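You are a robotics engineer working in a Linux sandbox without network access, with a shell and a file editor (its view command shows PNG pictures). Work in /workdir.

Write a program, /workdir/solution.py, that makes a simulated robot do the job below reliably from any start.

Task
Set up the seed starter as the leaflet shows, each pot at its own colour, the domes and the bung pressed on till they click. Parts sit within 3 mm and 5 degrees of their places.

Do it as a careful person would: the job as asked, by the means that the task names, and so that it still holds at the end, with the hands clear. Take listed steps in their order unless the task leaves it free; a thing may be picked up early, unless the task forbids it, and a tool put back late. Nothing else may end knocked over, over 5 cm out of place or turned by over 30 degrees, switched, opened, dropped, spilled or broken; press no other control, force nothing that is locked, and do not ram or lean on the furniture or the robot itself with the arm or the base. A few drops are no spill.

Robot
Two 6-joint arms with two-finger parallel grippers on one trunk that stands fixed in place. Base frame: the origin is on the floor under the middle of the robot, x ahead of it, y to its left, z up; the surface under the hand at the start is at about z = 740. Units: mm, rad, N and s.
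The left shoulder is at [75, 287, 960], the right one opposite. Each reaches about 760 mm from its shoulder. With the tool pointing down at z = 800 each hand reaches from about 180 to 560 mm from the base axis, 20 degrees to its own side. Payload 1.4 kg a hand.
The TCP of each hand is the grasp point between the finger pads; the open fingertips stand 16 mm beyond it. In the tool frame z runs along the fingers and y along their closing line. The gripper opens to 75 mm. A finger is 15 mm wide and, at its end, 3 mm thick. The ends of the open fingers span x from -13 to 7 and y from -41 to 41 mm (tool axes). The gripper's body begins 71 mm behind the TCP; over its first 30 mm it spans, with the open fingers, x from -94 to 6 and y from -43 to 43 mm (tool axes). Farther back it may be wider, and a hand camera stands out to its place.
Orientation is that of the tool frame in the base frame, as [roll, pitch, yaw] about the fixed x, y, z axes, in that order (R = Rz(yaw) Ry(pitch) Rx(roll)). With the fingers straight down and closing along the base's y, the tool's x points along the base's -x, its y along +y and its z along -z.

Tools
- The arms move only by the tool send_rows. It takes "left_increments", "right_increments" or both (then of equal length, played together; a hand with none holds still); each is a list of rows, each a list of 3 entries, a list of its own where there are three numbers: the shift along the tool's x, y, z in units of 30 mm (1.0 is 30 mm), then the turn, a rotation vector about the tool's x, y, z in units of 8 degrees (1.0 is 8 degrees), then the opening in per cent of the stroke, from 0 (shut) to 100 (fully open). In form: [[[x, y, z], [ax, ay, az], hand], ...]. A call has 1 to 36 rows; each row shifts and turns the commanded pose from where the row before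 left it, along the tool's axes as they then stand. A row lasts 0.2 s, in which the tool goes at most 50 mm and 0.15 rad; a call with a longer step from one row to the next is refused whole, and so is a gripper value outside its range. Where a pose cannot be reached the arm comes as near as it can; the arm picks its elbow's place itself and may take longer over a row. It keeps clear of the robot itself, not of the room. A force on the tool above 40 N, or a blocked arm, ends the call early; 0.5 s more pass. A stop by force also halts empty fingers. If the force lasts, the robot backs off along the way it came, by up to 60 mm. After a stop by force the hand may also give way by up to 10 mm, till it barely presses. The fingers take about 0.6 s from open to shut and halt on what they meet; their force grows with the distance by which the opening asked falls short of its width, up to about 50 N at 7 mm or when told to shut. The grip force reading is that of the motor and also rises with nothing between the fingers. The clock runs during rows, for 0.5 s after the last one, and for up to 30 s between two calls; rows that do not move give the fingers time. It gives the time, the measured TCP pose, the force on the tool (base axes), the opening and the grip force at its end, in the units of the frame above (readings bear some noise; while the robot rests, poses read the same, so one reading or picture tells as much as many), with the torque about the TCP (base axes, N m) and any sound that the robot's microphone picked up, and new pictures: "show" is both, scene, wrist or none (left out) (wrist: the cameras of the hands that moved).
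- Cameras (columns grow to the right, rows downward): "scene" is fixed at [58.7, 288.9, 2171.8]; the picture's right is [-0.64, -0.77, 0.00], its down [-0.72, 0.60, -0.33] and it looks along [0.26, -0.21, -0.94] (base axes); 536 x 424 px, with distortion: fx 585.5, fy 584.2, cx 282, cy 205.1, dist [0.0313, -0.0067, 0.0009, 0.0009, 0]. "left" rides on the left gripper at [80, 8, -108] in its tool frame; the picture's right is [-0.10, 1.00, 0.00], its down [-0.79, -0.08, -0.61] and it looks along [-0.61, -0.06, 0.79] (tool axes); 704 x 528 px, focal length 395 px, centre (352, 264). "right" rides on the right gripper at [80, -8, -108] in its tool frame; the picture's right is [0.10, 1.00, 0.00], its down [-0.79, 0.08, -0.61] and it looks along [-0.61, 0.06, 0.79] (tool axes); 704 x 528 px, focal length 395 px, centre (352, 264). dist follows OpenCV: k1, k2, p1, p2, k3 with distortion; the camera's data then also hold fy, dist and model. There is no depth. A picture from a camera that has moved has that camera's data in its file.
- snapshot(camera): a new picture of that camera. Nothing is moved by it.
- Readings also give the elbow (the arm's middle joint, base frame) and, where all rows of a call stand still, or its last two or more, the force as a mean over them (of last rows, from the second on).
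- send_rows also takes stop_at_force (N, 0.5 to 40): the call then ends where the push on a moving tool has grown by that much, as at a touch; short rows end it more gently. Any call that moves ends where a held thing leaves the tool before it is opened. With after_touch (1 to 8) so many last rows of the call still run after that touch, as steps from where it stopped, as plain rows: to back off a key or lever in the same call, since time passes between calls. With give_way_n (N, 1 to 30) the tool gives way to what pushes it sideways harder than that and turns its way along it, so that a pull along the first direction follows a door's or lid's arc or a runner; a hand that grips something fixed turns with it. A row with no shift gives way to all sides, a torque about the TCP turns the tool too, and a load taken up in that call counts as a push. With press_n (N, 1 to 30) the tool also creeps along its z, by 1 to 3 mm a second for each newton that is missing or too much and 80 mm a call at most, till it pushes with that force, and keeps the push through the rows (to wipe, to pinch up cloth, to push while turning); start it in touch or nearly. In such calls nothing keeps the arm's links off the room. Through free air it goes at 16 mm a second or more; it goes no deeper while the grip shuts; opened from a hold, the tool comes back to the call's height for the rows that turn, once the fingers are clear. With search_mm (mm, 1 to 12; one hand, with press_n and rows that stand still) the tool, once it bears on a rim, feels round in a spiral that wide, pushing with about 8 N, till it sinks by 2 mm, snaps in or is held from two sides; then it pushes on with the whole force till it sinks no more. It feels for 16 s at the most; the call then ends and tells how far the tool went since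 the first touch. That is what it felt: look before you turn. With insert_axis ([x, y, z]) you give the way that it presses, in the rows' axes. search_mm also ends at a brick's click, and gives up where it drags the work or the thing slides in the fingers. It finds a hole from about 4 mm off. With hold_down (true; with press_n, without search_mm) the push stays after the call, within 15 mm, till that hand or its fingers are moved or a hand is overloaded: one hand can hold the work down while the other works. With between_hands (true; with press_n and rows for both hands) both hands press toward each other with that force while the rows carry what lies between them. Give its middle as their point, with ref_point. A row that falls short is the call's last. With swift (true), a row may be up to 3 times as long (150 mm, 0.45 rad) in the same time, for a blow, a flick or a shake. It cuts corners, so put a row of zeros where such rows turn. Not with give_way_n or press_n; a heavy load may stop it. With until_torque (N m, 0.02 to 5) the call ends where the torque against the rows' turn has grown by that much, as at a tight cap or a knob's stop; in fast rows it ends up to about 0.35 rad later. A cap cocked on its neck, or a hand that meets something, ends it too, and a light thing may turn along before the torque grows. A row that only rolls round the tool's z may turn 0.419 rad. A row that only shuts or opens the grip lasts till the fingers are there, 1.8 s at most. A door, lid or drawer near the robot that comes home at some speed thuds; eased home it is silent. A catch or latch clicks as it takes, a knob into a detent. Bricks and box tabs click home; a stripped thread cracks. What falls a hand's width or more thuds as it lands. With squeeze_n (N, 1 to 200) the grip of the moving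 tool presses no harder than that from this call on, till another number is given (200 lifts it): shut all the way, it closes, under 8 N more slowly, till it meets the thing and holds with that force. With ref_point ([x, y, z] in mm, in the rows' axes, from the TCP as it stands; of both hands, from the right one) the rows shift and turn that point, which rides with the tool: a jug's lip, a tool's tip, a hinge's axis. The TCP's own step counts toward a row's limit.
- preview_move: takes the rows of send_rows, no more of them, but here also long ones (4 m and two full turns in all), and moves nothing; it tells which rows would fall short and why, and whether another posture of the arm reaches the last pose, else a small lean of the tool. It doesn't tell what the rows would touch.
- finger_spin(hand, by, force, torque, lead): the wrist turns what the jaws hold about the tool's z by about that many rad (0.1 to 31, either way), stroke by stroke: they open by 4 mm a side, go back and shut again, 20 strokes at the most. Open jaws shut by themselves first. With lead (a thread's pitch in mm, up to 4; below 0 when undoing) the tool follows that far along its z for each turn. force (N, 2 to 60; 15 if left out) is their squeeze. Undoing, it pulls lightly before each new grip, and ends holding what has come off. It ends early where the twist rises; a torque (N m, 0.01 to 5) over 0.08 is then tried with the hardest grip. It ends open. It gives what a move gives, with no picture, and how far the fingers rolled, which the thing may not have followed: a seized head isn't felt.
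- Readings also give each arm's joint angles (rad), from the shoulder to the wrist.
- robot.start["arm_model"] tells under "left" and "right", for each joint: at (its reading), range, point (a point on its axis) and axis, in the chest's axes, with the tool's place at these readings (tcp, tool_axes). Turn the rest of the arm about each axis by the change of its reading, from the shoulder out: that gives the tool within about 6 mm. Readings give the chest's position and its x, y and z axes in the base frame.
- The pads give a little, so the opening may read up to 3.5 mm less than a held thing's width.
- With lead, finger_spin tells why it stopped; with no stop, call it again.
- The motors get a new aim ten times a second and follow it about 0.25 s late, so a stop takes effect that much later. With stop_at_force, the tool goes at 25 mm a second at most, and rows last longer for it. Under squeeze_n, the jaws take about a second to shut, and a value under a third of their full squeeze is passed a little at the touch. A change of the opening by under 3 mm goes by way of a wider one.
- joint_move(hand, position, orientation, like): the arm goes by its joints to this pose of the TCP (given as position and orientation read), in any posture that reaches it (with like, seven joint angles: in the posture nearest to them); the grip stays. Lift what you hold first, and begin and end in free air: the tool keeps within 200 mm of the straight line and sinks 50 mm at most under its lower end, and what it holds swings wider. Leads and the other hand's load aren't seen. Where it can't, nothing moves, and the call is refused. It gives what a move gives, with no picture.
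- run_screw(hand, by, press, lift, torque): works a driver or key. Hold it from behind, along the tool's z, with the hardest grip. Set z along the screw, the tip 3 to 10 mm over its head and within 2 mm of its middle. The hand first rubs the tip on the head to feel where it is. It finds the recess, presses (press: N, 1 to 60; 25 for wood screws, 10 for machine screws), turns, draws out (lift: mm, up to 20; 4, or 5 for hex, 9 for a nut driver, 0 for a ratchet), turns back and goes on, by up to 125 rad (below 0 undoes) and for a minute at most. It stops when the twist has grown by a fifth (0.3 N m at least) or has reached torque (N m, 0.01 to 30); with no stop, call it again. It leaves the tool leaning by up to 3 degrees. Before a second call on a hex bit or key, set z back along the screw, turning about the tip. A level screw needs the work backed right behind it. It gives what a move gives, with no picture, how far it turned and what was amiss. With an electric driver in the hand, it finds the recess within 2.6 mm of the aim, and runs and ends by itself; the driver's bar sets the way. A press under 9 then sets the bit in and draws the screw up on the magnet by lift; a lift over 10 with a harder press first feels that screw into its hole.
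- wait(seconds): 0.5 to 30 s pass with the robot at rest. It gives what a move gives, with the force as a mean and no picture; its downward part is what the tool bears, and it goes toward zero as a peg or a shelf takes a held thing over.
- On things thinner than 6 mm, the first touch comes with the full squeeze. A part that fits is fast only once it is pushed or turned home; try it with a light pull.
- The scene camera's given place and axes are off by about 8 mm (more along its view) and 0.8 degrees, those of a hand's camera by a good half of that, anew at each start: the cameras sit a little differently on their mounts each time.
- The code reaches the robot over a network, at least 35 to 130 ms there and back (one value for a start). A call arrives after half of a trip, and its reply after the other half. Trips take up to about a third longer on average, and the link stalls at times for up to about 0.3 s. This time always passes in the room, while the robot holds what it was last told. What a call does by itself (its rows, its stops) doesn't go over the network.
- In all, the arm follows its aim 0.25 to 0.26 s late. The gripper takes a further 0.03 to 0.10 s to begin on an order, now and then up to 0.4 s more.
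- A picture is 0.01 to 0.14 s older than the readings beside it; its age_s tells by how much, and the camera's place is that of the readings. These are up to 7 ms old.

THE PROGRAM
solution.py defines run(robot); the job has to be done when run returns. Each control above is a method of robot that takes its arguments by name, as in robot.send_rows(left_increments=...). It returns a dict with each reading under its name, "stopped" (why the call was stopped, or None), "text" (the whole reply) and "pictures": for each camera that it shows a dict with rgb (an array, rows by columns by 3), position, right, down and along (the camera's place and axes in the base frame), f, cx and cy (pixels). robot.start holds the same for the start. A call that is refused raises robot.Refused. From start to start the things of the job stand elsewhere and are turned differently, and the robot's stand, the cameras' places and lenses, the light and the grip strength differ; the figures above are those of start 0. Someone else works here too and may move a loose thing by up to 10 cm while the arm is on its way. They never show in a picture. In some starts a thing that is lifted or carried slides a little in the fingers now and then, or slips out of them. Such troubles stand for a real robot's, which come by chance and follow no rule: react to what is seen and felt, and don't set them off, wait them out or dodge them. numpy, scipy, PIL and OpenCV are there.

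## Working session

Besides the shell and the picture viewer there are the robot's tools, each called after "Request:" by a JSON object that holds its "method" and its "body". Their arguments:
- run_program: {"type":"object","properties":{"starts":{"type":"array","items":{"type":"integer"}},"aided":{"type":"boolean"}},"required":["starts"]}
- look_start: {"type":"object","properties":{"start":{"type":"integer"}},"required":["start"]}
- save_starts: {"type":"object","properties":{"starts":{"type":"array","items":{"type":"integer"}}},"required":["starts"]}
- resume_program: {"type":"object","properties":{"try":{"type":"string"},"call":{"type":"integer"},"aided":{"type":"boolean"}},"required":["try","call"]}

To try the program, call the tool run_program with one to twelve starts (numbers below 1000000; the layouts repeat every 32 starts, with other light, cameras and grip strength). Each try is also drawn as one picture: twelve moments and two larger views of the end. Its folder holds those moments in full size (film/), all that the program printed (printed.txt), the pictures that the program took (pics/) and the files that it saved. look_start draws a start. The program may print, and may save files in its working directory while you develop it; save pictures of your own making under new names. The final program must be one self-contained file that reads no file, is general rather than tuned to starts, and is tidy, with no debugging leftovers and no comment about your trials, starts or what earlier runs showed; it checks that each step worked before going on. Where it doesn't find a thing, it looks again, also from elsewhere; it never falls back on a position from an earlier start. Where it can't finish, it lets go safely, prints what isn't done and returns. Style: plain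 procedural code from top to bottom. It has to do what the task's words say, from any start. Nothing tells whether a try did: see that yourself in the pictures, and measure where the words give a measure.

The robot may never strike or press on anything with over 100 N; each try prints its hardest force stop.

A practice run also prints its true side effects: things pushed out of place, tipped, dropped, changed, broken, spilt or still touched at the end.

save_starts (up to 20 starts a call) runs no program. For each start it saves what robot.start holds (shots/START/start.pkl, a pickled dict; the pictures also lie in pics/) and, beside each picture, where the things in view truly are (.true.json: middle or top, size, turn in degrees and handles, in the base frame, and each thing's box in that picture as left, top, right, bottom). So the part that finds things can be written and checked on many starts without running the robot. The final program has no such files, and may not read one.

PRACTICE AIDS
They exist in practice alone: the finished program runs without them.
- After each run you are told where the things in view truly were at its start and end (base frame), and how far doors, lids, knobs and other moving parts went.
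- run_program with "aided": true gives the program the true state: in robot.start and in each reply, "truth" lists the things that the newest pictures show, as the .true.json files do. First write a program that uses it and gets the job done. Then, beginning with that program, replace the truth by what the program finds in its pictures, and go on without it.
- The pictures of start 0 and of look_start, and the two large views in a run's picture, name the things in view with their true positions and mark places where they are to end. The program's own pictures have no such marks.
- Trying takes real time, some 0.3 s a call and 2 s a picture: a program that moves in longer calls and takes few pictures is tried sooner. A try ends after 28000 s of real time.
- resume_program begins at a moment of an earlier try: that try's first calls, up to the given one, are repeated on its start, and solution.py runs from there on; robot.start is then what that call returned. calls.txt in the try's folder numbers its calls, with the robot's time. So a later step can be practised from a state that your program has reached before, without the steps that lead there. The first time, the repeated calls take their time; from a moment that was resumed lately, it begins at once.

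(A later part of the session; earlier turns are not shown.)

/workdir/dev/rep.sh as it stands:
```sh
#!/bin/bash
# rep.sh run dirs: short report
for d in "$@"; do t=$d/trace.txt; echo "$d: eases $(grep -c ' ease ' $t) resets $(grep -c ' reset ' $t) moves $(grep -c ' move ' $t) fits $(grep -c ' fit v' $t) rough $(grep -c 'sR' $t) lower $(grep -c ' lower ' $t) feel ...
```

Request:
{"method": "run_program", "body": {"starts": [20,21,22,23,24,25,26,27,28,29,30,31], "aided": true}}

```text
start 20: the program ran to its end; ended at 739 s after 384 calls; force stops 0; side effects: none; picture: runs/031_start20/film.png
truly, at the start (base frame, mm): seed starter trough middle [548.0, 59.0, 768.0], turned -89.0 degrees; water level float middle [450.0, -185.0, 787.0], turned -90.0 degrees; seed starter deck middle [571.0, 358.0, 762.0], turned -91.0 degrees; purple starter pot middle [445.0, 271.0, 772.0], turned -91.0 degrees; compost block middle [535.0, -145.0, 782.0], turned -90.0 degrees; orange starter pot middle [449.0, 451.0, 772.0], turned -91.0 degrees; compost block middle [535.0, -230.0, 782.0], turned -40.0 degrees; blue starter pot middle [447.0, 361.0, 772.0], turned -91.0 degrees; compost block middle [535.0, -315.0, 782.0], turned 10.0 degrees; seedling dome middle [623.0, -145.0, 780.0], turned -90.0 degrees; seedling dome middle [623.0, -230.0, 780.0], turned -90.0 degrees; seedling dome middle [623.0, -315.0, 780.0], turned -90.0 degrees; filler bung middle [450.0, -275.0, 761.0], turned -90.0 degrees; seed pot board middle [519.0, 359.0, 744.0], turned -91.0 degrees
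truly, at the end (base frame, mm): seed starter trough middle [548.0, 59.0, 768.0], turned -89.0 degrees; water level float middle [569.0, -47.0, 787.0], turned -71.0 degrees; seed starter deck middle [548.0, 59.0, 802.0], turned -89.0 degrees; purple starter pot middle [537.0, 153.0, 788.0], turned -132.0 degrees; compost block middle [537.0, 154.0, 802.0], turned -58.0 degrees; orange starter pot middle [539.0, 87.0, 788.0], turned -144.0 degrees; compost block middle [538.0, 88.0, 802.0], turned -5.0 degrees; blue starter pot middle [541.0, 21.0, 788.0], turned -129.0 degrees; compost block middle [542.0, 21.0, 802.0], turned 49.0 degrees; seedling dome middle [537.0, 153.0, 830.0], turned -56.0 degrees; seedling dome middle [539.0, 87.0, 830.0], turned -58.0 degrees; seedling dome middle [541.0, 21.0, 830.0], turned -54.0 degrees; filler bung middle [523.0, -47.0, 799.0], turned -64.0 degrees; orange t-shirt middle [271.0, 611.0, 751.0], its own corners (two of the hem, then the upper outer ends) [[390.0, 635.0, 753.0], [388.0, 570.0, 749.0], [302.0, 541.0, 749.0], [303.0, 684.0, 751.0]], the middle of its top edge [396.0, 614.0, 748.0], 27% lying open; seed pot board middle [519.0, 359.0, 744.0], turned -91.0 degrees; seed dome board middle [535.0, -230.0, 747.0], turned -90.0 degrees
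382 The seed starter is set up.
384 real time 863

start 21: the program ran to its end; ended at 819 s after 461 calls; force stops 0; side effects: none; picture: runs/031_start21/film.png
truly, at the start (base frame, mm): seed starter trough middle [552.0, 67.0, 768.0], turned -88.0 degrees; water level float middle [450.0, -185.0, 787.0], turned -90.0 degrees; seed starter deck middle [583.0, 365.0, 762.0], turned -90.0 degrees; purple starter pot middle [459.0, 274.0, 772.0], turned -90.0 degrees; compost block middle [535.0, -145.0, 782.0], turned -90.0 degrees; orange starter pot middle [459.0, 454.0, 772.0], turned -90.0 degrees; compost block middle [535.0, -230.0, 782.0], turned -40.0 degrees; blue starter pot middle [459.0, 364.0, 772.0], turned -90.0 degrees; compost block middle [535.0, -315.0, 782.0], turned 10.0 degrees; seedling dome middle [623.0, -145.0, 780.0], turned -90.0 degrees; seedling dome middle [623.0, -230.0, 780.0], turned -90.0 degrees; seedling dome middle [623.0, -315.0, 780.0], turned -90.0 degrees; filler bung middle [450.0, -275.0, 761.0], turned -90.0 degrees; seed pot board middle [531.0, 365.0, 744.0], turned -90.0 degrees; seed dome board middle [535.0, -230.0, 747.0], turned -90.0 degrees
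truly, at the end (base frame, mm): seed starter trough middle [552.0, 67.0, 768.0], turned -88.0 degrees; water level float middle [575.0, -38.0, 787.0], turned -80.0 degrees; seed starter deck middle [552.0, 67.0, 802.0], turned -88.0 degrees; purple starter pot middle [541.0, 161.0, 788.0], turned -138.0 degrees; compost block middle [541.0, 161.0, 802.0], turned -81.0 degrees; orange starter pot middle [543.0, 96.0, 788.0], turned -144.0 degrees; compost block middle [544.0, 97.0, 802.0], turned -9.0 degrees; blue starter pot middle [545.0, 28.0, 788.0], turned -131.0 degrees; compost block middle [546.0, 29.0, 802.0], turned 55.0 degrees; seedling dome middle [541.0, 161.0, 830.0], turned -71.0 degrees; seedling dome middle [543.0, 96.0, 830.0], turned -58.0 degrees; seedling dome middle [545.0, 28.0, 830.0], turned -51.0 degrees; filler bung middle [527.0, -39.0, 799.0], turned -65.0 degrees; orange t-shirt middle [271.0, 611.0, 751.0], its own corners (two of the hem, then the upper outer ends) [[390.0, 635.0, 753.0], [388.0, 570.0, 749.0], [302.0, 541.0, 749.0], [303.0, 684.0, 751.0]], the middle of its top edge [396.0, 614.0, 748.0], 27% lying open; seed pot board middle [531.0, 365.0, 744.0], turned -90.0 degrees; seed dome board middle [535.0, -230.0, 747.0], turned -90.0 degrees
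178 Trying again: the blue is not down in its seat.
457 The seed starter is set up.
461 real time 957

start 22: the program ran to its end; ended at 774 s after 410 calls; force stops 0; side effects: none; picture: runs/031_start22/film.png
truly, at the start (base frame, mm): seed starter trough middle [528.0, 58.0, 768.0], turned -87.0 degrees; water level float middle [441.0, -191.0, 787.0], turned -87.0 degrees; seed starter deck middle [593.0, 372.0, 762.0], turned -93.0 degrees; purple starter pot middle [464.0, 289.0, 772.0], turned -93.0 degrees; compost block middle [524.0, -147.0, 782.0], turned -87.0 degrees; orange starter pot middle [474.0, 469.0, 772.0], turned -93.0 degrees; compost block middle [528.0, -232.0, 782.0], turned -37.0 degrees; blue starter pot middle [469.0, 379.0, 772.0], turned -93.0 degrees; compost block middle [532.0, -317.0, 782.0], turned 13.0 degrees; seedling dome middle [612.0, -143.0, 780.0], turned -87.0 degrees; seedling dome middle [616.0, -227.0, 780.0], turned -87.0 degrees; seedling dome middle [620.0, -312.0, 780.0], turned -87.0 degrees; filler bung middle [445.0, -281.0, 761.0], turned -87.0 degrees; orange t-shirt middle [271.0, 611.0, 751.0], its own corners (two of the hem, then the upper outer ends) [[390.0, 635.0, 753.0], [388.0, 570.0, 749.0], [302.0, 541.0, 749.0], [303.0, 684.0, 751.0]], the middle of its top edge [396.0, 614.0, 748.0], 27% lying open; seed dome board middle [528.0, -232.0, 747.0], turned -87.0 degrees; seed pot board middle [541.0, 375.0, 744.0], turned -93.0 degrees
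truly, at the end (base frame, mm): seed starter trough middle [528.0, 58.0, 768.0], turned -87.0 degrees; water level float middle [554.0, -46.0, 787.0], turned -76.0 degrees; seed starter deck middle [529.0, 57.0, 802.0], turned -86.0 degrees; purple starter pot middle [515.0, 151.0, 788.0], turned -140.0 degrees; compost block middle [516.0, 152.0, 802.0], turned -61.0 degrees; orange starter pot middle [520.0, 85.0, 788.0], turned -153.0 degrees; compost block middle [520.0, 84.0, 802.0], turned -6.0 degrees; blue starter pot middle [524.0, 19.0, 788.0], turned -143.0 degrees; compost block middle [524.0, 20.0, 802.0], turned 50.0 degrees; seedling dome middle [515.0, 151.0, 830.0], turned -59.0 degrees; seedling dome middle [520.0, 85.0, 830.0], turned -57.0 degrees; seedling dome middle [524.0, 19.0, 830.0], turned -58.0 degrees; filler bung middle [508.0, -49.0, 799.0], turned -61.0 degrees; orange t-shirt middle [271.0, 611.0, 751.0], its own corners (two of the hem, then the upper outer ends) [[390.0, 635.0, 753.0], [388.0, 570.0, 749.0], [302.0, 541.0, 749.0], [303.0, 684.0, 751.0]], the middle of its top edge [396.0, 614.0, 748.0], 27% lying open; seed pot board middle [541.0, 375.0, 744.0], turned -93.0 degrees; seed dome board middle [528.0, -232.0, 747.0], turned -87.0 degrees
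408 The seed starter is set up.
410 real time 854

start 23: the program ran to its end; ended at 778 s after 395 calls; force stops 0; side effects: none; picture: runs/031_start23/film.png
truly, at the start (base frame, mm): seed starter trough middle [531.0, 53.0, 768.0], turned -94.0 degrees; water level float middle [448.0, -189.0, 787.0], turned -94.0 degrees; seed starter deck middle [595.0, 384.0, 762.0], turned -86.0 degrees; purple starter pot middle [478.0, 286.0, 772.0], turned -86.0 degrees; compost block middle [535.0, -154.0, 782.0], turned -94.0 degrees; orange starter pot middle [466.0, 466.0, 772.0], turned -86.0 degrees; compost block middle [530.0, -239.0, 782.0], turned -44.0 degrees; blue starter pot middle [472.0, 376.0, 772.0], turned -86.0 degrees; compost block middle [525.0, -324.0, 782.0], turned 6.0 degrees; seedling dome middle [623.0, -160.0, 780.0], turned -94.0 degrees; seedling dome middle [618.0, -245.0, 780.0], turned -94.0 degrees; seedling dome middle [612.0, -330.0, 780.0], turned -94.0 degrees; filler bung middle [442.0, -279.0, 761.0], turned -94.0 degrees; orange t-shirt middle [271.0, 611.0, 751.0], its own corners (two of the hem, then the upper outer ends) [[390.0, 635.0, 753.0], [388.0, 570.0, 749.0], [302.0, 541.0, 749.0], [303.0, 684.0, 751.0]], the middle of its top edge [396.0, 614.0, 748.0], 27% lying open; seed pot board middle [544.0, 381.0, 744.0], turned -86.0 degrees; seed dome board middle [530.0, -239.0, 747.0], turned -94.0 degrees
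truly, at the end (base frame, mm): seed starter trough middle [531.0, 53.0, 768.0], turned -94.0 degrees; water level float middle [544.0, -54.0, 787.0], turned -78.0 degrees; seed starter deck middle [532.0, 52.0, 802.0], turned -93.0 degrees; purple starter pot middle [530.0, 147.0, 788.0], turned -138.0 degrees; compost block middle [517.0, -83.0, 815.0], turned -56.0 degrees; orange starter pot middle [526.0, 82.0, 788.0], turned -132.0 degrees; compost block middle [530.0, -239.0, 782.0], turned -44.0 degrees; blue starter pot middle [522.0, 15.0, 788.0], turned -129.0 degrees; compost block middle [525.0, -324.0, 782.0], turned 6.0 degrees; seedling dome middle [623.0, -160.0, 780.0], turned -94.0 degrees; seedling dome middle [618.0, -245.0, 780.0], turned -94.0 degrees; seedling dome middle [612.0, -330.0, 780.0], turned -94.0 degrees; filler bung middle [442.0, -279.0, 761.0], turned -94.0 degrees; orange t-shirt middle [271.0, 611.0, 751.0], its own corners (two of the hem, then the upper outer ends) [[390.0, 635.0, 753.0], [388.0, 570.0, 749.0], [302.0, 541.0, 749.0], [303.0, 684.0, 751.0]], the middle of its top edge [396.0, 614.0, 748.0], 27% lying open; seed pot board middle [544.0, 381.0, 744.0], turned -86.0 degrees; seed dome board middle [530.0, -239.0, 747.0], turned -94.0 degrees
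184 Trying again: the right arm was stopped on its way.
185 TRUTH block [517.0, -83.0, 815.0] tilt 87 yaw -56.0 off by 157
220 Trying again: the block is not to be found.
255 Trying again: the block is not to be found.
290 Trying again: the block is not to be found.
325 Trying again: the block is not to be found.
361 Trying again: the block is not to be found.
392 Trying again: the block is not to be found.
393 Stopped: the block could not be put in. Not done: blocks, domes, bung.
395 real time 766

start 24: the program ran to its end; ended at 799 s after 419 calls; force stops 0; side effects: none; picture: runs/031_start24/film.png
truly, at the start (base frame, mm): seed starter trough middle [533.0, 66.0, 768.0], turned -93.0 degrees; water level float middle [450.0, -185.0, 787.0], turned -90.0 degrees; seed starter deck middle [588.0, 374.0, 762.0], turned -90.0 degrees; purple starter pot middle [463.0, 285.0, 772.0], turned -90.0 degrees; compost block middle [535.0, -145.0, 782.0], turned -90.0 degrees; orange starter pot middle [464.0, 465.0, 772.0], turned -90.0 degrees; compost block middle [535.0, -230.0, 782.0], turned -40.0 degrees; blue starter pot middle [464.0, 375.0, 772.0], turned -90.0 degrees; compost block middle [535.0, -315.0, 782.0], turned 10.0 degrees; seedling dome middle [623.0, -145.0, 780.0], turned -90.0 degrees; seedling dome middle [623.0, -230.0, 780.0], turned -90.0 degrees; seedling dome middle [623.0, -315.0, 780.0], turned -90.0 degrees; filler bung middle [450.0, -275.0, 761.0], turned -90.0 degrees; seed pot board middle [536.0, 374.0, 744.0], turned -90.0 degrees; seed dome board middle [535.0, -230.0, 747.0], turned -90.0 degrees
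truly, at the end (base frame, mm): seed starter trough middle [533.0, 66.0, 768.0], turned -93.0 degrees; water level float middle [548.0, -40.0, 787.0], turned -80.0 degrees; seed starter deck middle [534.0, 65.0, 802.0], turned -93.0 degrees; purple starter pot middle [531.0, 161.0, 788.0], turned -127.0 degrees; compost block middle [531.0, 162.0, 802.0], turned -54.0 degrees; orange starter pot middle [526.0, 94.0, 788.0], turned -147.0 degrees; compost block middle [526.0, 95.0, 802.0], turned 8.0 degrees; blue starter pot middle [525.0, 29.0, 788.0], turned -129.0 degrees; compost block middle [524.0, 29.0, 802.0], turned 47.0 degrees; seedling dome middle [531.0, 161.0, 830.0], turned -60.0 degrees; seedling dome middle [526.0, 94.0, 830.0], turned -50.0 degrees; seedling dome middle [525.0, 29.0, 830.0], turned -52.0 degrees; filler bung middle [500.0, -38.0, 799.0], turned -53.0 degrees; orange t-shirt middle [271.0, 611.0, 751.0], its own corners (two of the hem, then the upper outer ends) [[390.0, 635.0, 753.0], [388.0, 570.0, 749.0], [302.0, 541.0, 749.0], [303.0, 684.0, 751.0]], the middle of its top edge [396.0, 614.0, 748.0], 27% lying open; seed pot board middle [536.0, 374.0, 744.0], turned -90.0 degrees; seed dome board middle [535.0, -230.0, 747.0], turned -90.0 degrees
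255 Trying again: the dome is not where it was.
256 TRUTH dome [623.0, -145.0, 780.0] tilt 0 yaw -90.0 off by 87
260 Trying again: the dome is not where it was.
266 Trying again: the dome is not where it was.
271 Trying again: the dome is not where it was.
276 Trying again: the dome is not where it was.
417 The seed starter is set up.
419 real time 942

start 25: the program ran to its end; ended at 756 s after 428 calls; force stops 0; side effects: none; picture: runs/031_start25/film.png
truly, at the start (base frame, mm): seed starter trough middle [534.0, 52.0, 768.0], turned -91.0 degrees; water level float middle [445.0, -193.0, 787.0], turned -92.0 degrees; seed starter deck middle [560.0, 350.0, 762.0], turned -92.0 degrees; purple starter pot middle [433.0, 265.0, 772.0], turned -92.0 degrees; compost block middle [531.0, -156.0, 782.0], turned -92.0 degrees; orange starter pot middle [440.0, 445.0, 772.0], turned -92.0 degrees; compost block middle [528.0, -241.0, 782.0], turned -42.0 degrees; blue starter pot middle [437.0, 355.0, 772.0], turned -92.0 degrees; compost block middle [525.0, -326.0, 782.0], turned 8.0 degrees; seedling dome middle [619.0, -159.0, 780.0], turned -92.0 degrees; seedling dome middle [616.0, -244.0, 780.0], turned -92.0 degrees; seedling dome middle [613.0, -329.0, 780.0], turned -92.0 degrees; filler bung middle [442.0, -283.0, 761.0], turned -92.0 degrees; seed dome board middle [528.0, -241.0, 747.0], turned -92.0 degrees; seed pot board middle [509.0, 352.0, 744.0], turned -92.0 degrees
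truly, at the end (base frame, mm): seed starter trough middle [534.0, 52.0, 768.0], turned -91.0 degrees; water level float middle [553.0, -54.0, 787.0], turned -83.0 degrees; seed starter deck middle [535.0, 51.0, 802.0], turned -91.0 degrees; purple starter pot middle [528.0, 145.0, 788.0], turned -134.0 degrees; compost block middle [528.0, 144.0, 802.0], turned -71.0 degrees; orange starter pot middle [527.0, 81.0, 788.0], turned -136.0 degrees; compost block middle [528.0, 82.0, 802.0], turned -21.0 degrees; blue starter pot middle [526.0, 14.0, 788.0], turned -131.0 degrees; compost block middle [525.0, 13.0, 802.0], turned 46.0 degrees; seedling dome middle [528.0, 145.0, 830.0], turned -63.0 degrees; seedling dome middle [527.0, 81.0, 830.0], turned -59.0 degrees; seedling dome middle [526.0, 14.0, 830.0], turned -55.0 degrees; filler bung middle [505.0, -54.0, 799.0], turned -39.0 degrees; seed pot board middle [509.0, 352.0, 744.0], turned -92.0 degrees; seed dome board middle [528.0, -241.0, 747.0], turned -92.0 degrees
68 Trying again: the deck is not seen in the fingers.
70 Trying again: the left arm was stopped on its way.
71 TRUTH deck [540.0, 332.0, 762.0] tilt 0 yaw -88.0 off by 999
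425 The seed starter is set up.
428 real time 867

start 26: the program ran to its end; ended at 727 s after 391 calls; force stops 0; side effects: none; picture: runs/031_start26/film.png
truly, at the start (base frame, mm): seed starter trough middle [521.0, 52.0, 768.0], turned -89.0 degrees; water level float middle [450.0, -185.0, 787.0], turned -90.0 degrees; seed starter deck middle [563.0, 365.0, 762.0], turned -90.0 degrees; purple starter pot middle [439.0, 274.0, 772.0], turned -90.0 degrees; compost block middle [535.0, -145.0, 782.0], turned -90.0 degrees; orange starter pot middle [438.0, 454.0, 772.0], turned -90.0 degrees; compost block middle [535.0, -230.0, 782.0], turned -40.0 degrees; blue starter pot middle [439.0, 364.0, 772.0], turned -90.0 degrees; compost block middle [535.0, -315.0, 782.0], turned 10.0 degrees; seedling dome middle [623.0, -145.0, 780.0], turned -90.0 degrees; seedling dome middle [623.0, -230.0, 780.0], turned -90.0 degrees; seedling dome middle [623.0, -315.0, 780.0], turned -90.0 degrees; filler bung middle [450.0, -275.0, 761.0], turned -90.0 degrees; seed pot board middle [511.0, 364.0, 744.0], turned -90.0 degrees; seed dome board middle [535.0, -230.0, 747.0], turned -90.0 degrees
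truly, at the end (base frame, mm): seed starter trough middle [521.0, 52.0, 768.0], turned -89.0 degrees; water level float middle [541.0, -53.0, 787.0], turned -79.0 degrees; seed starter deck middle [522.0, 51.0, 802.0], turned -89.0 degrees; purple starter pot middle [512.0, 146.0, 788.0], turned -135.0 degrees; compost block middle [512.0, 147.0, 802.0], turned -63.0 degrees; orange starter pot middle [513.0, 79.0, 788.0], turned -134.0 degrees; compost block middle [513.0, 80.0, 802.0], turned -12.0 degrees; blue starter pot middle [515.0, 14.0, 788.0], turned -131.0 degrees; compost block middle [516.0, 15.0, 802.0], turned 47.0 degrees; seedling dome middle [512.0, 146.0, 830.0], turned -61.0 degrees; seedling dome middle [513.0, 79.0, 830.0], turned -57.0 degrees; seedling dome middle [515.0, 14.0, 830.0], turned -52.0 degrees; filler bung middle [495.0, -54.0, 799.0], turned -36.0 degrees; orange t-shirt middle [271.0, 611.0, 751.0], its own corners (two of the hem, then the upper outer ends) [[390.0, 635.0, 753.0], [388.0, 570.0, 749.0], [302.0, 541.0, 749.0], [303.0, 684.0, 751.0]], the middle of its top edge [396.0, 614.0, 748.0], 27% lying open; seed pot board middle [511.0, 364.0, 744.0], turned -90.0 degrees; seed dome board middle [535.0, -230.0, 747.0], turned -90.0 degrees
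389 The seed starter is set up.
391 real time 850

start 27: the program ran to its end; ended at 775 s after 404 calls; force stops 0; side effects: none; picture: runs/031_start27/film.png
truly, at the start (base frame, mm): seed starter trough middle [525.0, 52.0, 768.0], turned -90.0 degrees; water level float middle [437.0, -189.0, 787.0], turned -90.0 degrees; seed starter deck middle [586.0, 369.0, 762.0], turned -89.0 degrees; purple starter pot middle [463.0, 277.0, 772.0], turned -89.0 degrees; compost block middle [522.0, -149.0, 782.0], turned -90.0 degrees; orange starter pot middle [461.0, 457.0, 772.0], turned -89.0 degrees; compost block middle [522.0, -234.0, 782.0], turned -40.0 degrees; blue starter pot middle [462.0, 367.0, 772.0], turned -89.0 degrees; compost block middle [521.0, -319.0, 782.0], turned 10.0 degrees; seedling dome middle [610.0, -150.0, 780.0], turned -90.0 degrees; seedling dome middle [610.0, -235.0, 780.0], turned -90.0 degrees; seedling dome middle [609.0, -320.0, 780.0], turned -90.0 degrees; filler bung middle [436.0, -279.0, 761.0], turned -90.0 degrees; orange t-shirt middle [271.0, 611.0, 751.0], its own corners (two of the hem, then the upper outer ends) [[390.0, 635.0, 753.0], [388.0, 570.0, 749.0], [302.0, 541.0, 749.0], [303.0, 684.0, 751.0]], the middle of its top edge [396.0, 614.0, 748.0], 27% lying open; seed pot board middle [534.0, 368.0, 744.0], turned -89.0 degrees
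truly, at the end (base frame, mm): seed starter trough middle [525.0, 52.0, 768.0], turned -90.0 degrees; water level float middle [545.0, -53.0, 787.0], turned -80.0 degrees; seed starter deck middle [526.0, 51.0, 802.0], turned -90.0 degrees; purple starter pot middle [519.0, 146.0, 788.0], turned -133.0 degrees; compost block middle [519.0, 147.0, 802.0], turned -65.0 degrees; orange starter pot middle [519.0, 80.0, 788.0], turned -145.0 degrees; compost block middle [575.0, -255.0, 767.0], turned -151.0 degrees; blue starter pot middle [518.0, 13.0, 788.0], turned -131.0 degrees; compost block middle [520.0, -322.0, 782.0], turned 9.0 degrees; seedling dome middle [610.0, -150.0, 780.0], turned -90.0 degrees; seedling dome middle [615.0, -231.0, 780.0], turned -89.0 degrees; seedling dome middle [609.0, -320.0, 780.0], turned -90.0 degrees; filler bung middle [436.0, -279.0, 761.0], turned -90.0 degrees; orange t-shirt middle [271.0, 611.0, 751.0], its own corners (two of the hem, then the upper outer ends) [[390.0, 635.0, 753.0], [388.0, 570.0, 749.0], [302.0, 541.0, 749.0], [303.0, 684.0, 751.0]], the middle of its top edge [396.0, 614.0, 748.0], 27% lying open; seed pot board middle [534.0, 368.0, 744.0], turned -89.0 degrees; seed dome board middle [522.0, -234.0, 747.0], turned -90.0 degrees
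204 Trying again: the right arm was stopped on its way.
205 TRUTH block [575.0, -255.0, 767.0] tilt 86 yaw -151.0 off by 84
238 Trying again: the block is not to be found.
267 Trying again: the block is not where it was.
296 Trying again: the block is not where it was.
331 Trying again: the block is not to be found.
368 Trying again: the block is not to be found.
401 Trying again: the block is not to be found.
402 Stopped: the block could not be put in. Not done: blocks, domes, bung.
404 real time 758

start 28: the program ran to its end; ended at 791 s after 431 calls; force stops 0; side effects: none; picture: runs/031_start28/film.png
truly, at the start (base frame, mm): seed starter trough middle [521.0, 53.0, 768.0], turned -92.0 degrees; water level float middle [450.0, -185.0, 787.0], turned -90.0 degrees; seed starter deck middle [590.0, 366.0, 762.0], turned -94.0 degrees; purple starter pot middle [460.0, 284.0, 772.0], turned -94.0 degrees; compost block middle [535.0, -145.0, 782.0], turned -90.0 degrees; orange starter pot middle [472.0, 463.0, 772.0], turned -94.0 degrees; compost block middle [535.0, -230.0, 782.0], turned -40.0 degrees; blue starter pot middle [466.0, 374.0, 772.0], turned -94.0 degrees; compost block middle [535.0, -315.0, 782.0], turned 10.0 degrees; seedling dome middle [623.0, -145.0, 780.0], turned -90.0 degrees; seedling dome middle [623.0, -230.0, 780.0], turned -90.0 degrees; seedling dome middle [623.0, -315.0, 780.0], turned -90.0 degrees; filler bung middle [450.0, -275.0, 761.0], turned -90.0 degrees; orange t-shirt middle [271.0, 611.0, 751.0], its own corners (two of the hem, then the upper outer ends) [[390.0, 635.0, 753.0], [388.0, 570.0, 749.0], [302.0, 541.0, 749.0], [303.0, 684.0, 751.0]], the middle of its top edge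 [396.0, 614.0, 748.0], 27% lying open; seed pot board middle [538.0, 369.0, 744.0], turned -94.0 degrees
truly, at the end (base frame, mm): seed starter trough middle [521.0, 53.0, 768.0], turned -92.0 degrees; water level float middle [539.0, -52.0, 787.0], turned -79.0 degrees; seed starter deck middle [522.0, 54.0, 802.0], turned -92.0 degrees; purple starter pot middle [516.0, 149.0, 788.0], turned -138.0 degrees; compost block middle [516.0, 149.0, 802.0], turned -39.0 degrees; orange starter pot middle [514.0, 83.0, 788.0], turned -140.0 degrees; compost block middle [514.0, 83.0, 802.0], turned -13.0 degrees; blue starter pot middle [514.0, 17.0, 788.0], turned -135.0 degrees; compost block middle [515.0, 17.0, 802.0], turned 47.0 degrees; seedling dome middle [516.0, 149.0, 830.0], turned -64.0 degrees; seedling dome middle [514.0, 83.0, 830.0], turned -54.0 degrees; seedling dome middle [514.0, 17.0, 830.0], turned -53.0 degrees; filler bung middle [491.0, -50.0, 799.0], turned -44.0 degrees; orange t-shirt middle [271.0, 611.0, 751.0], its own corners (two of the hem, then the upper outer ends) [[390.0, 635.0, 753.0], [388.0, 570.0, 749.0], [302.0, 541.0, 749.0], [303.0, 684.0, 751.0]], the middle of its top edge [396.0, 614.0, 748.0], 27% lying open; seed pot board middle [538.0, 369.0, 744.0], turned -94.0 degrees; seed dome board middle [535.0, -230.0, 747.0], turned -90.0 degrees
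126 TRUTH orange [539.0, 437.0, 772.0] tilt 0 yaw -94.0 off by 73
127 Trying again: the orange is not where it was.
428 The seed starter is set up.
431 real time 868

start 29: the program ran to its end; ended at 761 s after 409 calls; force stops 0; side effects: none; picture: runs/031_start29/film.png
truly, at the start (base frame, mm): seed starter trough middle [547.0, 60.0, 768.0], turned -91.0 degrees; water level float middle [450.0, -185.0, 787.0], turned -90.0 degrees; seed starter deck middle [584.0, 377.0, 762.0], turned -88.0 degrees; purple starter pot middle [464.0, 282.0, 772.0], turned -88.0 degrees; compost block middle [535.0, -145.0, 782.0], turned -90.0 degrees; orange starter pot middle [456.0, 462.0, 772.0], turned -88.0 degrees; compost block middle [535.0, -230.0, 782.0], turned -40.0 degrees; blue starter pot middle [460.0, 372.0, 772.0], turned -88.0 degrees; compost block middle [535.0, -315.0, 782.0], turned 10.0 degrees; seedling dome middle [623.0, -145.0, 780.0], turned -90.0 degrees; seedling dome middle [623.0, -230.0, 780.0], turned -90.0 degrees; seedling dome middle [623.0, -315.0, 780.0], turned -90.0 degrees; filler bung middle [450.0, -275.0, 761.0], turned -90.0 degrees; orange t-shirt middle [271.0, 611.0, 751.0], its own corners (two of the hem, then the upper outer ends) [[390.0, 635.0, 753.0], [388.0, 570.0, 749.0], [302.0, 541.0, 749.0], [303.0, 684.0, 751.0]], the middle of its top edge [396.0, 614.0, 748.0], 27% lying open; seed pot board middle [532.0, 375.0, 744.0], turned -88.0 degrees; seed dome board middle [535.0, -230.0, 747.0], turned -90.0 degrees
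truly, at the end (base frame, mm): seed starter trough middle [547.0, 60.0, 768.0], turned -91.0 degrees; water level float middle [565.0, -45.0, 787.0], turned -81.0 degrees; seed starter deck middle [548.0, 61.0, 802.0], turned -91.0 degrees; purple starter pot middle [543.0, 155.0, 788.0], turned -127.0 degrees; compost block middle [542.0, 156.0, 802.0], turned -66.0 degrees; orange starter pot middle [541.0, 89.0, 788.0], turned -144.0 degrees; compost block middle [542.0, 90.0, 802.0], turned -11.0 degrees; blue starter pot middle [540.0, 24.0, 788.0], turned -129.0 degrees; compost block middle [540.0, 25.0, 802.0], turned 45.0 degrees; seedling dome middle [543.0, 155.0, 830.0], turned -60.0 degrees; seedling dome middle [541.0, 89.0, 830.0], turned -59.0 degrees; seedling dome middle [540.0, 24.0, 830.0], turned -54.0 degrees; filler bung middle [518.0, -43.0, 799.0], turned -62.0 degrees; orange t-shirt middle [271.0, 611.0, 751.0], its own corners (two of the hem, then the upper outer ends) [[390.0, 635.0, 753.0], [388.0, 570.0, 749.0], [302.0, 541.0, 749.0], [303.0, 684.0, 751.0]], the middle of its top edge [396.0, 614.0, 748.0], 27% lying open; seed pot board middle [532.0, 375.0, 744.0], turned -88.0 degrees; seed dome board middle [535.0, -230.0, 747.0], turned -90.0 degrees
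406 The seed starter is set up.
409 real time 891

start 30: the program ran to its end; ended at 742 s after 399 calls; force stops 0; side effects: none; picture: runs/031_start30/film.png
truly, at the start (base frame, mm): seed starter trough middle [549.0, 59.0, 768.0], turned -96.0 degrees; water level float middle [450.0, -185.0, 787.0], turned -90.0 degrees; seed starter deck middle [572.0, 371.0, 762.0], turned -91.0 degrees; purple starter pot middle [447.0, 283.0, 772.0], turned -91.0 degrees; compost block middle [535.0, -145.0, 782.0], turned -90.0 degrees; orange starter pot middle [450.0, 463.0, 772.0], turned -91.0 degrees; compost block middle [535.0, -230.0, 782.0], turned -40.0 degrees; blue starter pot middle [448.0, 373.0, 772.0], turned -91.0 degrees; compost block middle [535.0, -315.0, 782.0], turned 10.0 degrees; seedling dome middle [623.0, -145.0, 780.0], turned -90.0 degrees; seedling dome middle [623.0, -230.0, 780.0], turned -90.0 degrees; seedling dome middle [623.0, -315.0, 780.0], turned -90.0 degrees; filler bung middle [450.0, -275.0, 761.0], turned -90.0 degrees; seed dome board middle [535.0, -230.0, 747.0], turned -90.0 degrees
truly, at the end (base frame, mm): seed starter trough middle [549.0, 59.0, 768.0], turned -96.0 degrees; water level float middle [557.0, -47.0, 787.0], turned -79.0 degrees; seed starter deck middle [549.0, 58.0, 802.0], turned -96.0 degrees; purple starter pot middle [551.0, 154.0, 788.0], turned -143.0 degrees; compost block middle [550.0, 154.0, 802.0], turned -60.0 degrees; orange starter pot middle [545.0, 89.0, 788.0], turned -138.0 degrees; compost block middle [546.0, 89.0, 802.0], turned -9.0 degrees; blue starter pot middle [537.0, 22.0, 788.0], turned -134.0 degrees; compost block middle [537.0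, 22.0, 802.0], turned 44.0 degrees; seedling dome middle [551.0, 154.0, 830.0], turned -62.0 degrees; seedling dome middle [545.0, 89.0, 830.0], turned -58.0 degrees; seedling dome middle [537.0, 22.0, 830.0], turned -55.0 degrees; filler bung middle [510.0, -43.0, 799.0], turned -55.0 degrees; orange t-shirt middle [271.0, 611.0, 751.0], its own corners (two of the hem, then the upper outer ends) [[390.0, 635.0, 753.0], [388.0, 570.0, 749.0], [302.0, 541.0, 749.0], [303.0, 684.0, 751.0]], the middle of its top edge [396.0, 614.0, 748.0], 27% lying open; seed pot board middle [520.0, 372.0, 744.0], turned -91.0 degrees; seed dome board middle [535.0, -230.0, 747.0], turned -90.0 degrees
158 Trying again: the blue is not down in its seat.
397 The seed starter is set up.
399 real time 826

start 31: the program ran to its end; ended at 740 s after 401 calls; force stops 0; side effects: none; picture: runs/031_start31/film.png
truly, at the start (base frame, mm): seed starter trough middle [532.0, 62.0, 768.0], turned -84.0 degrees; water level float middle [446.0, -194.0, 787.0], turned -87.0 degrees; seed starter deck middle [584.0, 375.0, 762.0], turned -90.0 degrees; purple starter pot middle [460.0, 285.0, 772.0], turned -90.0 degrees; compost block middle [529.0, -149.0, 782.0], turned -87.0 degrees; orange starter pot middle [460.0, 465.0, 772.0], turned -90.0 degrees; compost block middle [533.0, -234.0, 782.0], turned -37.0 degrees; blue starter pot middle [460.0, 375.0, 772.0], turned -90.0 degrees; compost block middle [537.0, -319.0, 782.0], turned 13.0 degrees; seedling dome middle [617.0, -145.0, 780.0], turned -87.0 degrees; seedling dome middle [621.0, -230.0, 780.0], turned -87.0 degrees; seedling dome middle [625.0, -315.0, 780.0], turned -87.0 degrees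; filler bung middle [450.0, -284.0, 761.0], turned -87.0 degrees; orange t-shirt middle [271.0, 611.0, 751.0], its own corners (two of the hem, then the upper outer ends) [[390.0, 635.0, 753.0], [388.0, 570.0, 749.0], [302.0, 541.0, 749.0], [303.0, 684.0, 751.0]], the middle of its top edge [396.0, 614.0, 748.0], 27% lying open; seed pot board middle [532.0, 375.0, 744.0], turned -90.0 degrees; seed dome board middle [533.0, -234.0, 747.0], turned -87.0 degrees
truly, at the end (base frame, mm): seed starter trough middle [532.0, 62.0, 768.0], turned -84.0 degrees; water level float middle [562.0, -40.0, 787.0], turned -66.0 degrees; seed starter deck middle [532.0, 63.0, 802.0], turned -84.0 degrees; purple starter pot middle [513.0, 156.0, 788.0], turned -122.0 degrees; compost block middle [512.0, 155.0, 802.0], turned -56.0 degrees; orange starter pot middle [522.0, 91.0, 788.0], turned -134.0 degrees; compost block middle [522.0, 91.0, 802.0], turned -4.0 degrees; blue starter pot middle [527.0, 25.0, 788.0], turned -126.0 degrees; compost block middle [527.0, 26.0, 802.0], turned 58.0 degrees; seedling dome middle [513.0, 156.0, 830.0], turned -58.0 degrees; seedling dome middle [522.0, 91.0, 830.0], turned -53.0 degrees; seedling dome middle [527.0, 25.0, 830.0], turned -45.0 degrees; filler bung middle [516.0, -45.0, 799.0], turned -58.0 degrees; orange t-shirt middle [271.0, 611.0, 751.0], its own corners (two of the hem, then the upper outer ends) [[390.0, 635.0, 753.0], [388.0, 570.0, 749.0], [302.0, 541.0, 749.0], [303.0, 684.0, 751.0]], the middle of its top edge [396.0, 614.0, 748.0], 27% lying open; seed pot board middle [532.0, 375.0, 744.0], turned -90.0 degrees; seed dome board middle [533.0, -234.0, 747.0], turned -87.0 degrees
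398 The seed starter is set up.
401 real time 867
```

```bash
cd /workdir; grep -n -m1 -B16 -A4 "Trying" runs/031_start23/trace.txt | cut -c1-330; echo; grep -n -m1 -B16 -A4 "Trying" runs/031_start27/trace.txt | cut -c1-330; echo;  grep -n -m1 -B12 -A24 "Trying" runs/031_start25/trace.txt | cut -c1-330; grep -n SLID runs/031*/trace.txt | cut -c1-200; dev/rep.sh runs/031*
```

```text
221- 170 move left [270. 450. 970.] err [ 0.7  0.5 -1.5] [-0.   0.4  0.1] elb 1.81
222- 171 move right [ 531. -153.  882.] err [ 0.9 -1.   1.6] [-0.1 -0.5 -0.4] elb 1.94
223- 172 move left [408. 265. 983.] err [-0.3 -1.   0.1] [-0.2 -0.1 -0.1] elb 1.72
224-  fit v173_right 0.5s trough:0.99/78/3.9 deck:0.79/87/3.8 blue:1.00/50/3.8 float:0.55/37/3.2
225- 174 move right [ 531. -153.  850.] err [0.8 1.4 1. ] [-0.1 -0.4  0.1] elb 1.99
226-  fit v175_right 0.4s trough:0.94/92/1.4 deck:0.67/82/1.4 blue:0.94/48/1.4 float:0.64/36/1.4
227- 176 ease right [ 0.7  0.8 41.8] -> [1.4 0.2 0.1] [-1.3  1.5  0.6] .++-.- F [-3.9, -1.8, 0.9]
228- 177 ease right [1.4 0.2 0.1] -> [ 1.1 -0.1  0.5] [-0.9  1.7  0.1] --.+.+ F [-1.0, 0.4, -0.4]
229-  fit v178_right 0.4s trough:0.94/78/2.1 deck:0.67/69/2.1 blue:0.97/39/1.8 float:0.81/21/1.7
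230- 180 set_grip 0 F [0.6, 0.2, -0.5] open 40.0 gf 6.2 elb 1.99 dz 0.1
231- 181 move right [ 532. -153.  842.] err [ 0.5 -0.1 -1.2] [-0.  -0.  -0.1] elb 1.95
232-  fit v182_right 0.5s trough:0.87/97/1.2 deck:0.66/83/1.2 blue:0.99/47/1.2 float:0.71/36/1.3 block 1:0.92/85/0.4
233-  held block 1 change [-0.7 -0.4 -0.2] [ 0.1 -0.6  0. ] open 40.0 
234-== checkpoint held182 call 182 time 347.5 real 359
235-   call 183 send_rows stopped in row 15 (right hand): the held thing left the tool; the commanded pose is now the measured one ['stopped in row 15 (right hand): the held thing left the tool; the commanded pose is now the measured one']
236- 184 reset right [ 175.9  487.3 -873.1  380.7  -32.2  -36.4]
237:Trying again: the right arm was stopped on its way.
238-TRUTH block [517.0, -83.0, 815.0] tilt 87 yaw -56.0 off by 157
239- 186 set_grip 70 F [-0.1, 0.1, 0.0] open 70.4 gf 0.0 elb 1.38 dz -0.2
240- 187 move right [430. -53. 973.] err [-0.2  0.2  2.5] [ 0.4 -0.4 -0.1] elb 1.16
241-  fit v188_right 0.7s trough:0.77/189/2.6 deck:0.38/153/2.7 purple:0.97/24/3.0 orange:0.96/70/2.7 blue:0.95/82/2.5 float:0.57/23/2.4

253- grip block 2 right lean 37 yaw 0.15 0.7s
254- 191 move right [ 516. -233.  883.] err [ 0.7 -0.8  2.3] [ 0.2 -0.5  0.1] elb 1.81
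255- 192 move left [397. 195. 983.] err [-0.  -1.8 -0. ] [-0.4  0.1  0.1] elb 1.83
256-  fit v193_right 0.9s trough:1.00/84/4.6 deck:0.93/37/4.3 float:0.99/36/4.2
257- 194 move right [ 516. -233.  851.] err [ 1.6 -0.5  0.8] [-0.2 -0.4  0.2] elb 1.87
258-  fit v195_right 0.8s trough:0.89/85/2.3 deck:0.88/36/2.2 float:1.00/25/2.0
259- 196 ease right [ 2.  -0.4 41. ] -> [2.6 0.  2.6] [ 0.1  1.8 -0.3] .+.-.+ F [-0.3, 0.1, 0.8]
260- 197 ease right [2.6 0.  2.6] -> [-0.6 -0.3  1.5] [-0.   2.6 -0.3] ...+.. F [-0.9, -0.4, -1.0]
261-  fit v198_right 0.4s trough:0.91/87/0.6 deck:0.92/32/0.5 float:1.00/12/0.5
262- 200 set_grip 0 F [-0.5, -0.1, 0.7] open 40.0 gf 6.1 elb 1.87 dz 0.6
263- 201 move right [ 517. -233.  843.] err [-1.1 -0.1 -1.9] [-0.1  0.2 -0. ] elb 1.83
264-  fit v202_right 0.6s trough:0.87/86/1.0 deck:0.88/36/0.9 float:0.88/22/0.8 block 2:0.92/83/0.6
265-  held block 2 change [-0.4 -0.4 -0.1] [ 0.1 -1.   0. ] open 40.0 
266-== checkpoint held202 call 202 time 365.1 real 370
267-   call 203 send_rows stopped in row 8 (right hand): the held thing left the tool; the commanded pose is now the measured one ['stopped in row 8 (right hand): the held thing left the tool; the commanded pose is now the measured one']
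268- 204 reset right [  495.    638.6 -1086.5   446.9   -13.5   -20. ]
269:Trying again: the right arm was stopped on its way.
270-TRUTH block [575.0, -255.0, 767.0] tilt 86 yaw -151.0 off by 84
271- 206 set_grip 70 F [-0.7, -0.1, -1.1] open 69.9 gf 0.0 elb 1.63 dz 0.3
272- 207 move right [ 395. -231.  973.] err [-0.6 -1.4  0.9] [-0.5 -0.   0. ] elb 1.61
273-  fit v208_right 1.4sR trough:0.99/104/2.1 deck:0.60/62/2.0 purple:0.97/25/2.0 orange:0.92/63/2.1 blue:0.99/66/2.1 block 1:0.20/55/2.5 block 3:0.82/13/2.0 dome 3:0.21/129/2.5 float:1.00/13/2.2

70- 57 move left [552. 347. 816.] err [-0.  -0.3  0.2] [-0.3 -0.   0.1] elb 1.22
71- 58 move right [ 410. -142.  967.] err [1.8 1.5 1.3] [ 0.5 -0.1  0. ] elb 1.80
72-  fit v059_left 0.2s trough:1.00/62/4.1
73- 60 move left [551. 348. 784.] err [0.4 1.5 1.4] [-0.2 -0.  -0. ] elb 1.27
74-  fit v061_left 0.3s trough:1.00/39/1.0
75- 62 ease left [ 0.9  0.6 17.8] -> [-0.1 -0.5  1.7] [0.  0.5 0. ] +++-++ F [1.6, 0.0, 1.4]
76-  fit v063_left 0.8s trough:1.00/31/2.0
77- 64 ease left [-0.4  1.7  1.4] -> [-0.5  0.   2. ] [-0.2  0.5 -0. ] +..+-. F [-1.8, -0.7, -0.7]
78- 66 set_grip 0 F [-4.5, 0.2, 0.0] open 15.3 gf 51.9 elb 1.26 dz 0.2
79- 67 move left [552. 349. 800.] err [ 2.9  0.3 -1.6] [ 0.1 -0.5  0. ] elb 1.22
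80-  fit v068_left 1.0sR trough:1.00/24/1.7 deck:0.18/446/0.2
81-  fit v068_leftx 0.4sR deck:0.17/446/0.0
82:Trying again: the deck is not seen in the fingers.
83-== checkpoint held68 call 68 time 127.3 real 137
84-   call 69 send_rows stopped in row 5 (left hand): the held thing left the tool; the commanded pose is now the measured one ['stopped in row 5 (left hand): the held thing left the tool; the commanded pose is now the measured one']
85- 70 reset left [ 606.   231.5 -534.5  347.9  168.3  609.1]
86-Trying again: the left arm was stopped on its way.
87-TRUTH deck [540.0, 332.0, 762.0] tilt 0 yaw -88.0 off by 999
88- 72 set_grip 42 F [0.3, 0.3, 0.3] open 42.4 gf 0.0 elb 1.10 dz -0.1
89- 74 reset left [ -4.5 -10.1  -2.2  18.8  13.5  10.1]
90- 74 move left [444. 340. 973.] err [ 0.5 -1.4  0.3] [-0.3 -0.5 -0.2] elb 1.43
91-  fit v075_left 0.4s trough:1.00/149/1.9
92-  find_in deck 0.6s [569.7 352.6 748. ] True 0.17 446 0.77 -> [540.9 333.6 748.1] False 0.98 share 0.97 FOUND
93- grip deck left lean 16 yaw 0.03 0.0s
94- 76 move left [530. 329. 816.] err [ 0.  -0.9  1.7] [ 0.1 -0.2 -0.3] elb 1.39
95-  fit v077_left 0.5s trough:0.86/77/1.6
96- 78 move left [530. 329. 784.] err [-1.4 -0.9  0.7] [-0.2  0.   0.2] elb 1.44
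97-  fit v079_left 0.3s trough:0.84/53/0.4
98- 80 ease left [-1.6 -1.1 18.6] -> [0.4 0.3 0.6] [ 0.2  0.  -0.1] .++-+- F [-2.9, 0.2, 1.3]
99-  fit v081_left 0.8s trough:0.87/39/1.2
100- 83 set_grip 0 F [0.6, -0.3, 0.6] open 15.4 gf 52.2 elb 1.45 dz -0.7
101- 84 move left [531. 328. 797.] err [-0.4  0.7 -1.7] [0.  0.4 0.1] elb 1.41
102-  fit v085_left 0.5s trough:0.90/39/2.0 deck:0.93/426/0.7
103-  held deck change [ 0.3 -0.3  0.4] [-0.1 -0.  -0. ] open 15.4 
104-== checkpoint held85 call 85 time 151.6 real 164
105- 87 reset left [  5.7  15.6 -30.6  18.8  14.    4.5]
106- 87 move left [524.  48. 869.] err [1.  0.5 1.9] [-0.4 -0.2  0.2] elb 0.65
runs/031_start21/trace.txt:228:  held blue change [ 0.8 -0.1  0.8] [-0.4 -8.2 -0. ] open 48.2 SLID
runs/031_start21/trace.txt:263:  held blue change [-0.9 -0.   0.3] [-1.   7.5 -0. ] open 48.2 SLID
runs/031_start26/trace.txt:179:  held orange change [-0.5  0.  -3.4] [-0.  -1.2 -0. ] open 47.6 SLID
runs/031_start20: eases 76 resets 28 moves 91 fits 111 rough 34 lower 16 feel 3 slid 0 found 0 maxseat 2.8 3.3 
runs/031_start21: eases 108 resets 60 moves 95 fits 114 rough 34 lower 18 feel 6 slid 2 found 2 maxseat 3.7 39.9 
runs/031_start22: eases 92 resets 32 moves 93 fits 111 rough 23 lower 16 feel 5 slid 0 found 0 maxseat 3.2 3.4 
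runs/031_start23: eases 34 resets 40 moves 140 fits 134 rough 9 lower 6 feel 3 slid 0 found 0 maxseat 2.5 3.2 
runs/031_start24: eases 83 resets 29 moves 103 fits 123 rough 41 lower 16 feel 3 slid 0 found 5 maxseat 3.5 3.5 
runs/031_start25: eases 89 resets 43 moves 95 fits 117 rough 23 lower 16 feel 3 slid 0 found 1 maxseat 3.2 3.3 
runs/031_start26: eases 87 resets 22 moves 92 fits 111 rough 21 lower 16 feel 4 slid 1 found 0 maxseat 3.0 3.8 
runs/031_start27: eases 37 resets 24 moves 150 fits 144 rough 9 lower 7 feel 0 slid 0 found 4 maxseat 2.9 3.4 
runs/031_start28: eases 97 resets 46 moves 96 fits 113 rough 25 lower 16 feel 2 slid 0 found 1 maxseat 3.6 3.7 
runs/031_start29: eases 96 resets 27 moves 93 fits 111 rough 27 lower 16 feel 4 slid 0 found 0 maxseat 3.7 3.9 
runs/031_start30: eases 79 resets 32 moves 95 fits 113 rough 24 lower 17 feel 3 slid 0 found 0 maxseat 3.6 28.0 
runs/031_start31: eases 86 resets 31 moves 93 fits 111 rough 26 lower 16 feel 4 slid 0 found 0 maxseat 3.5 4.1 
```

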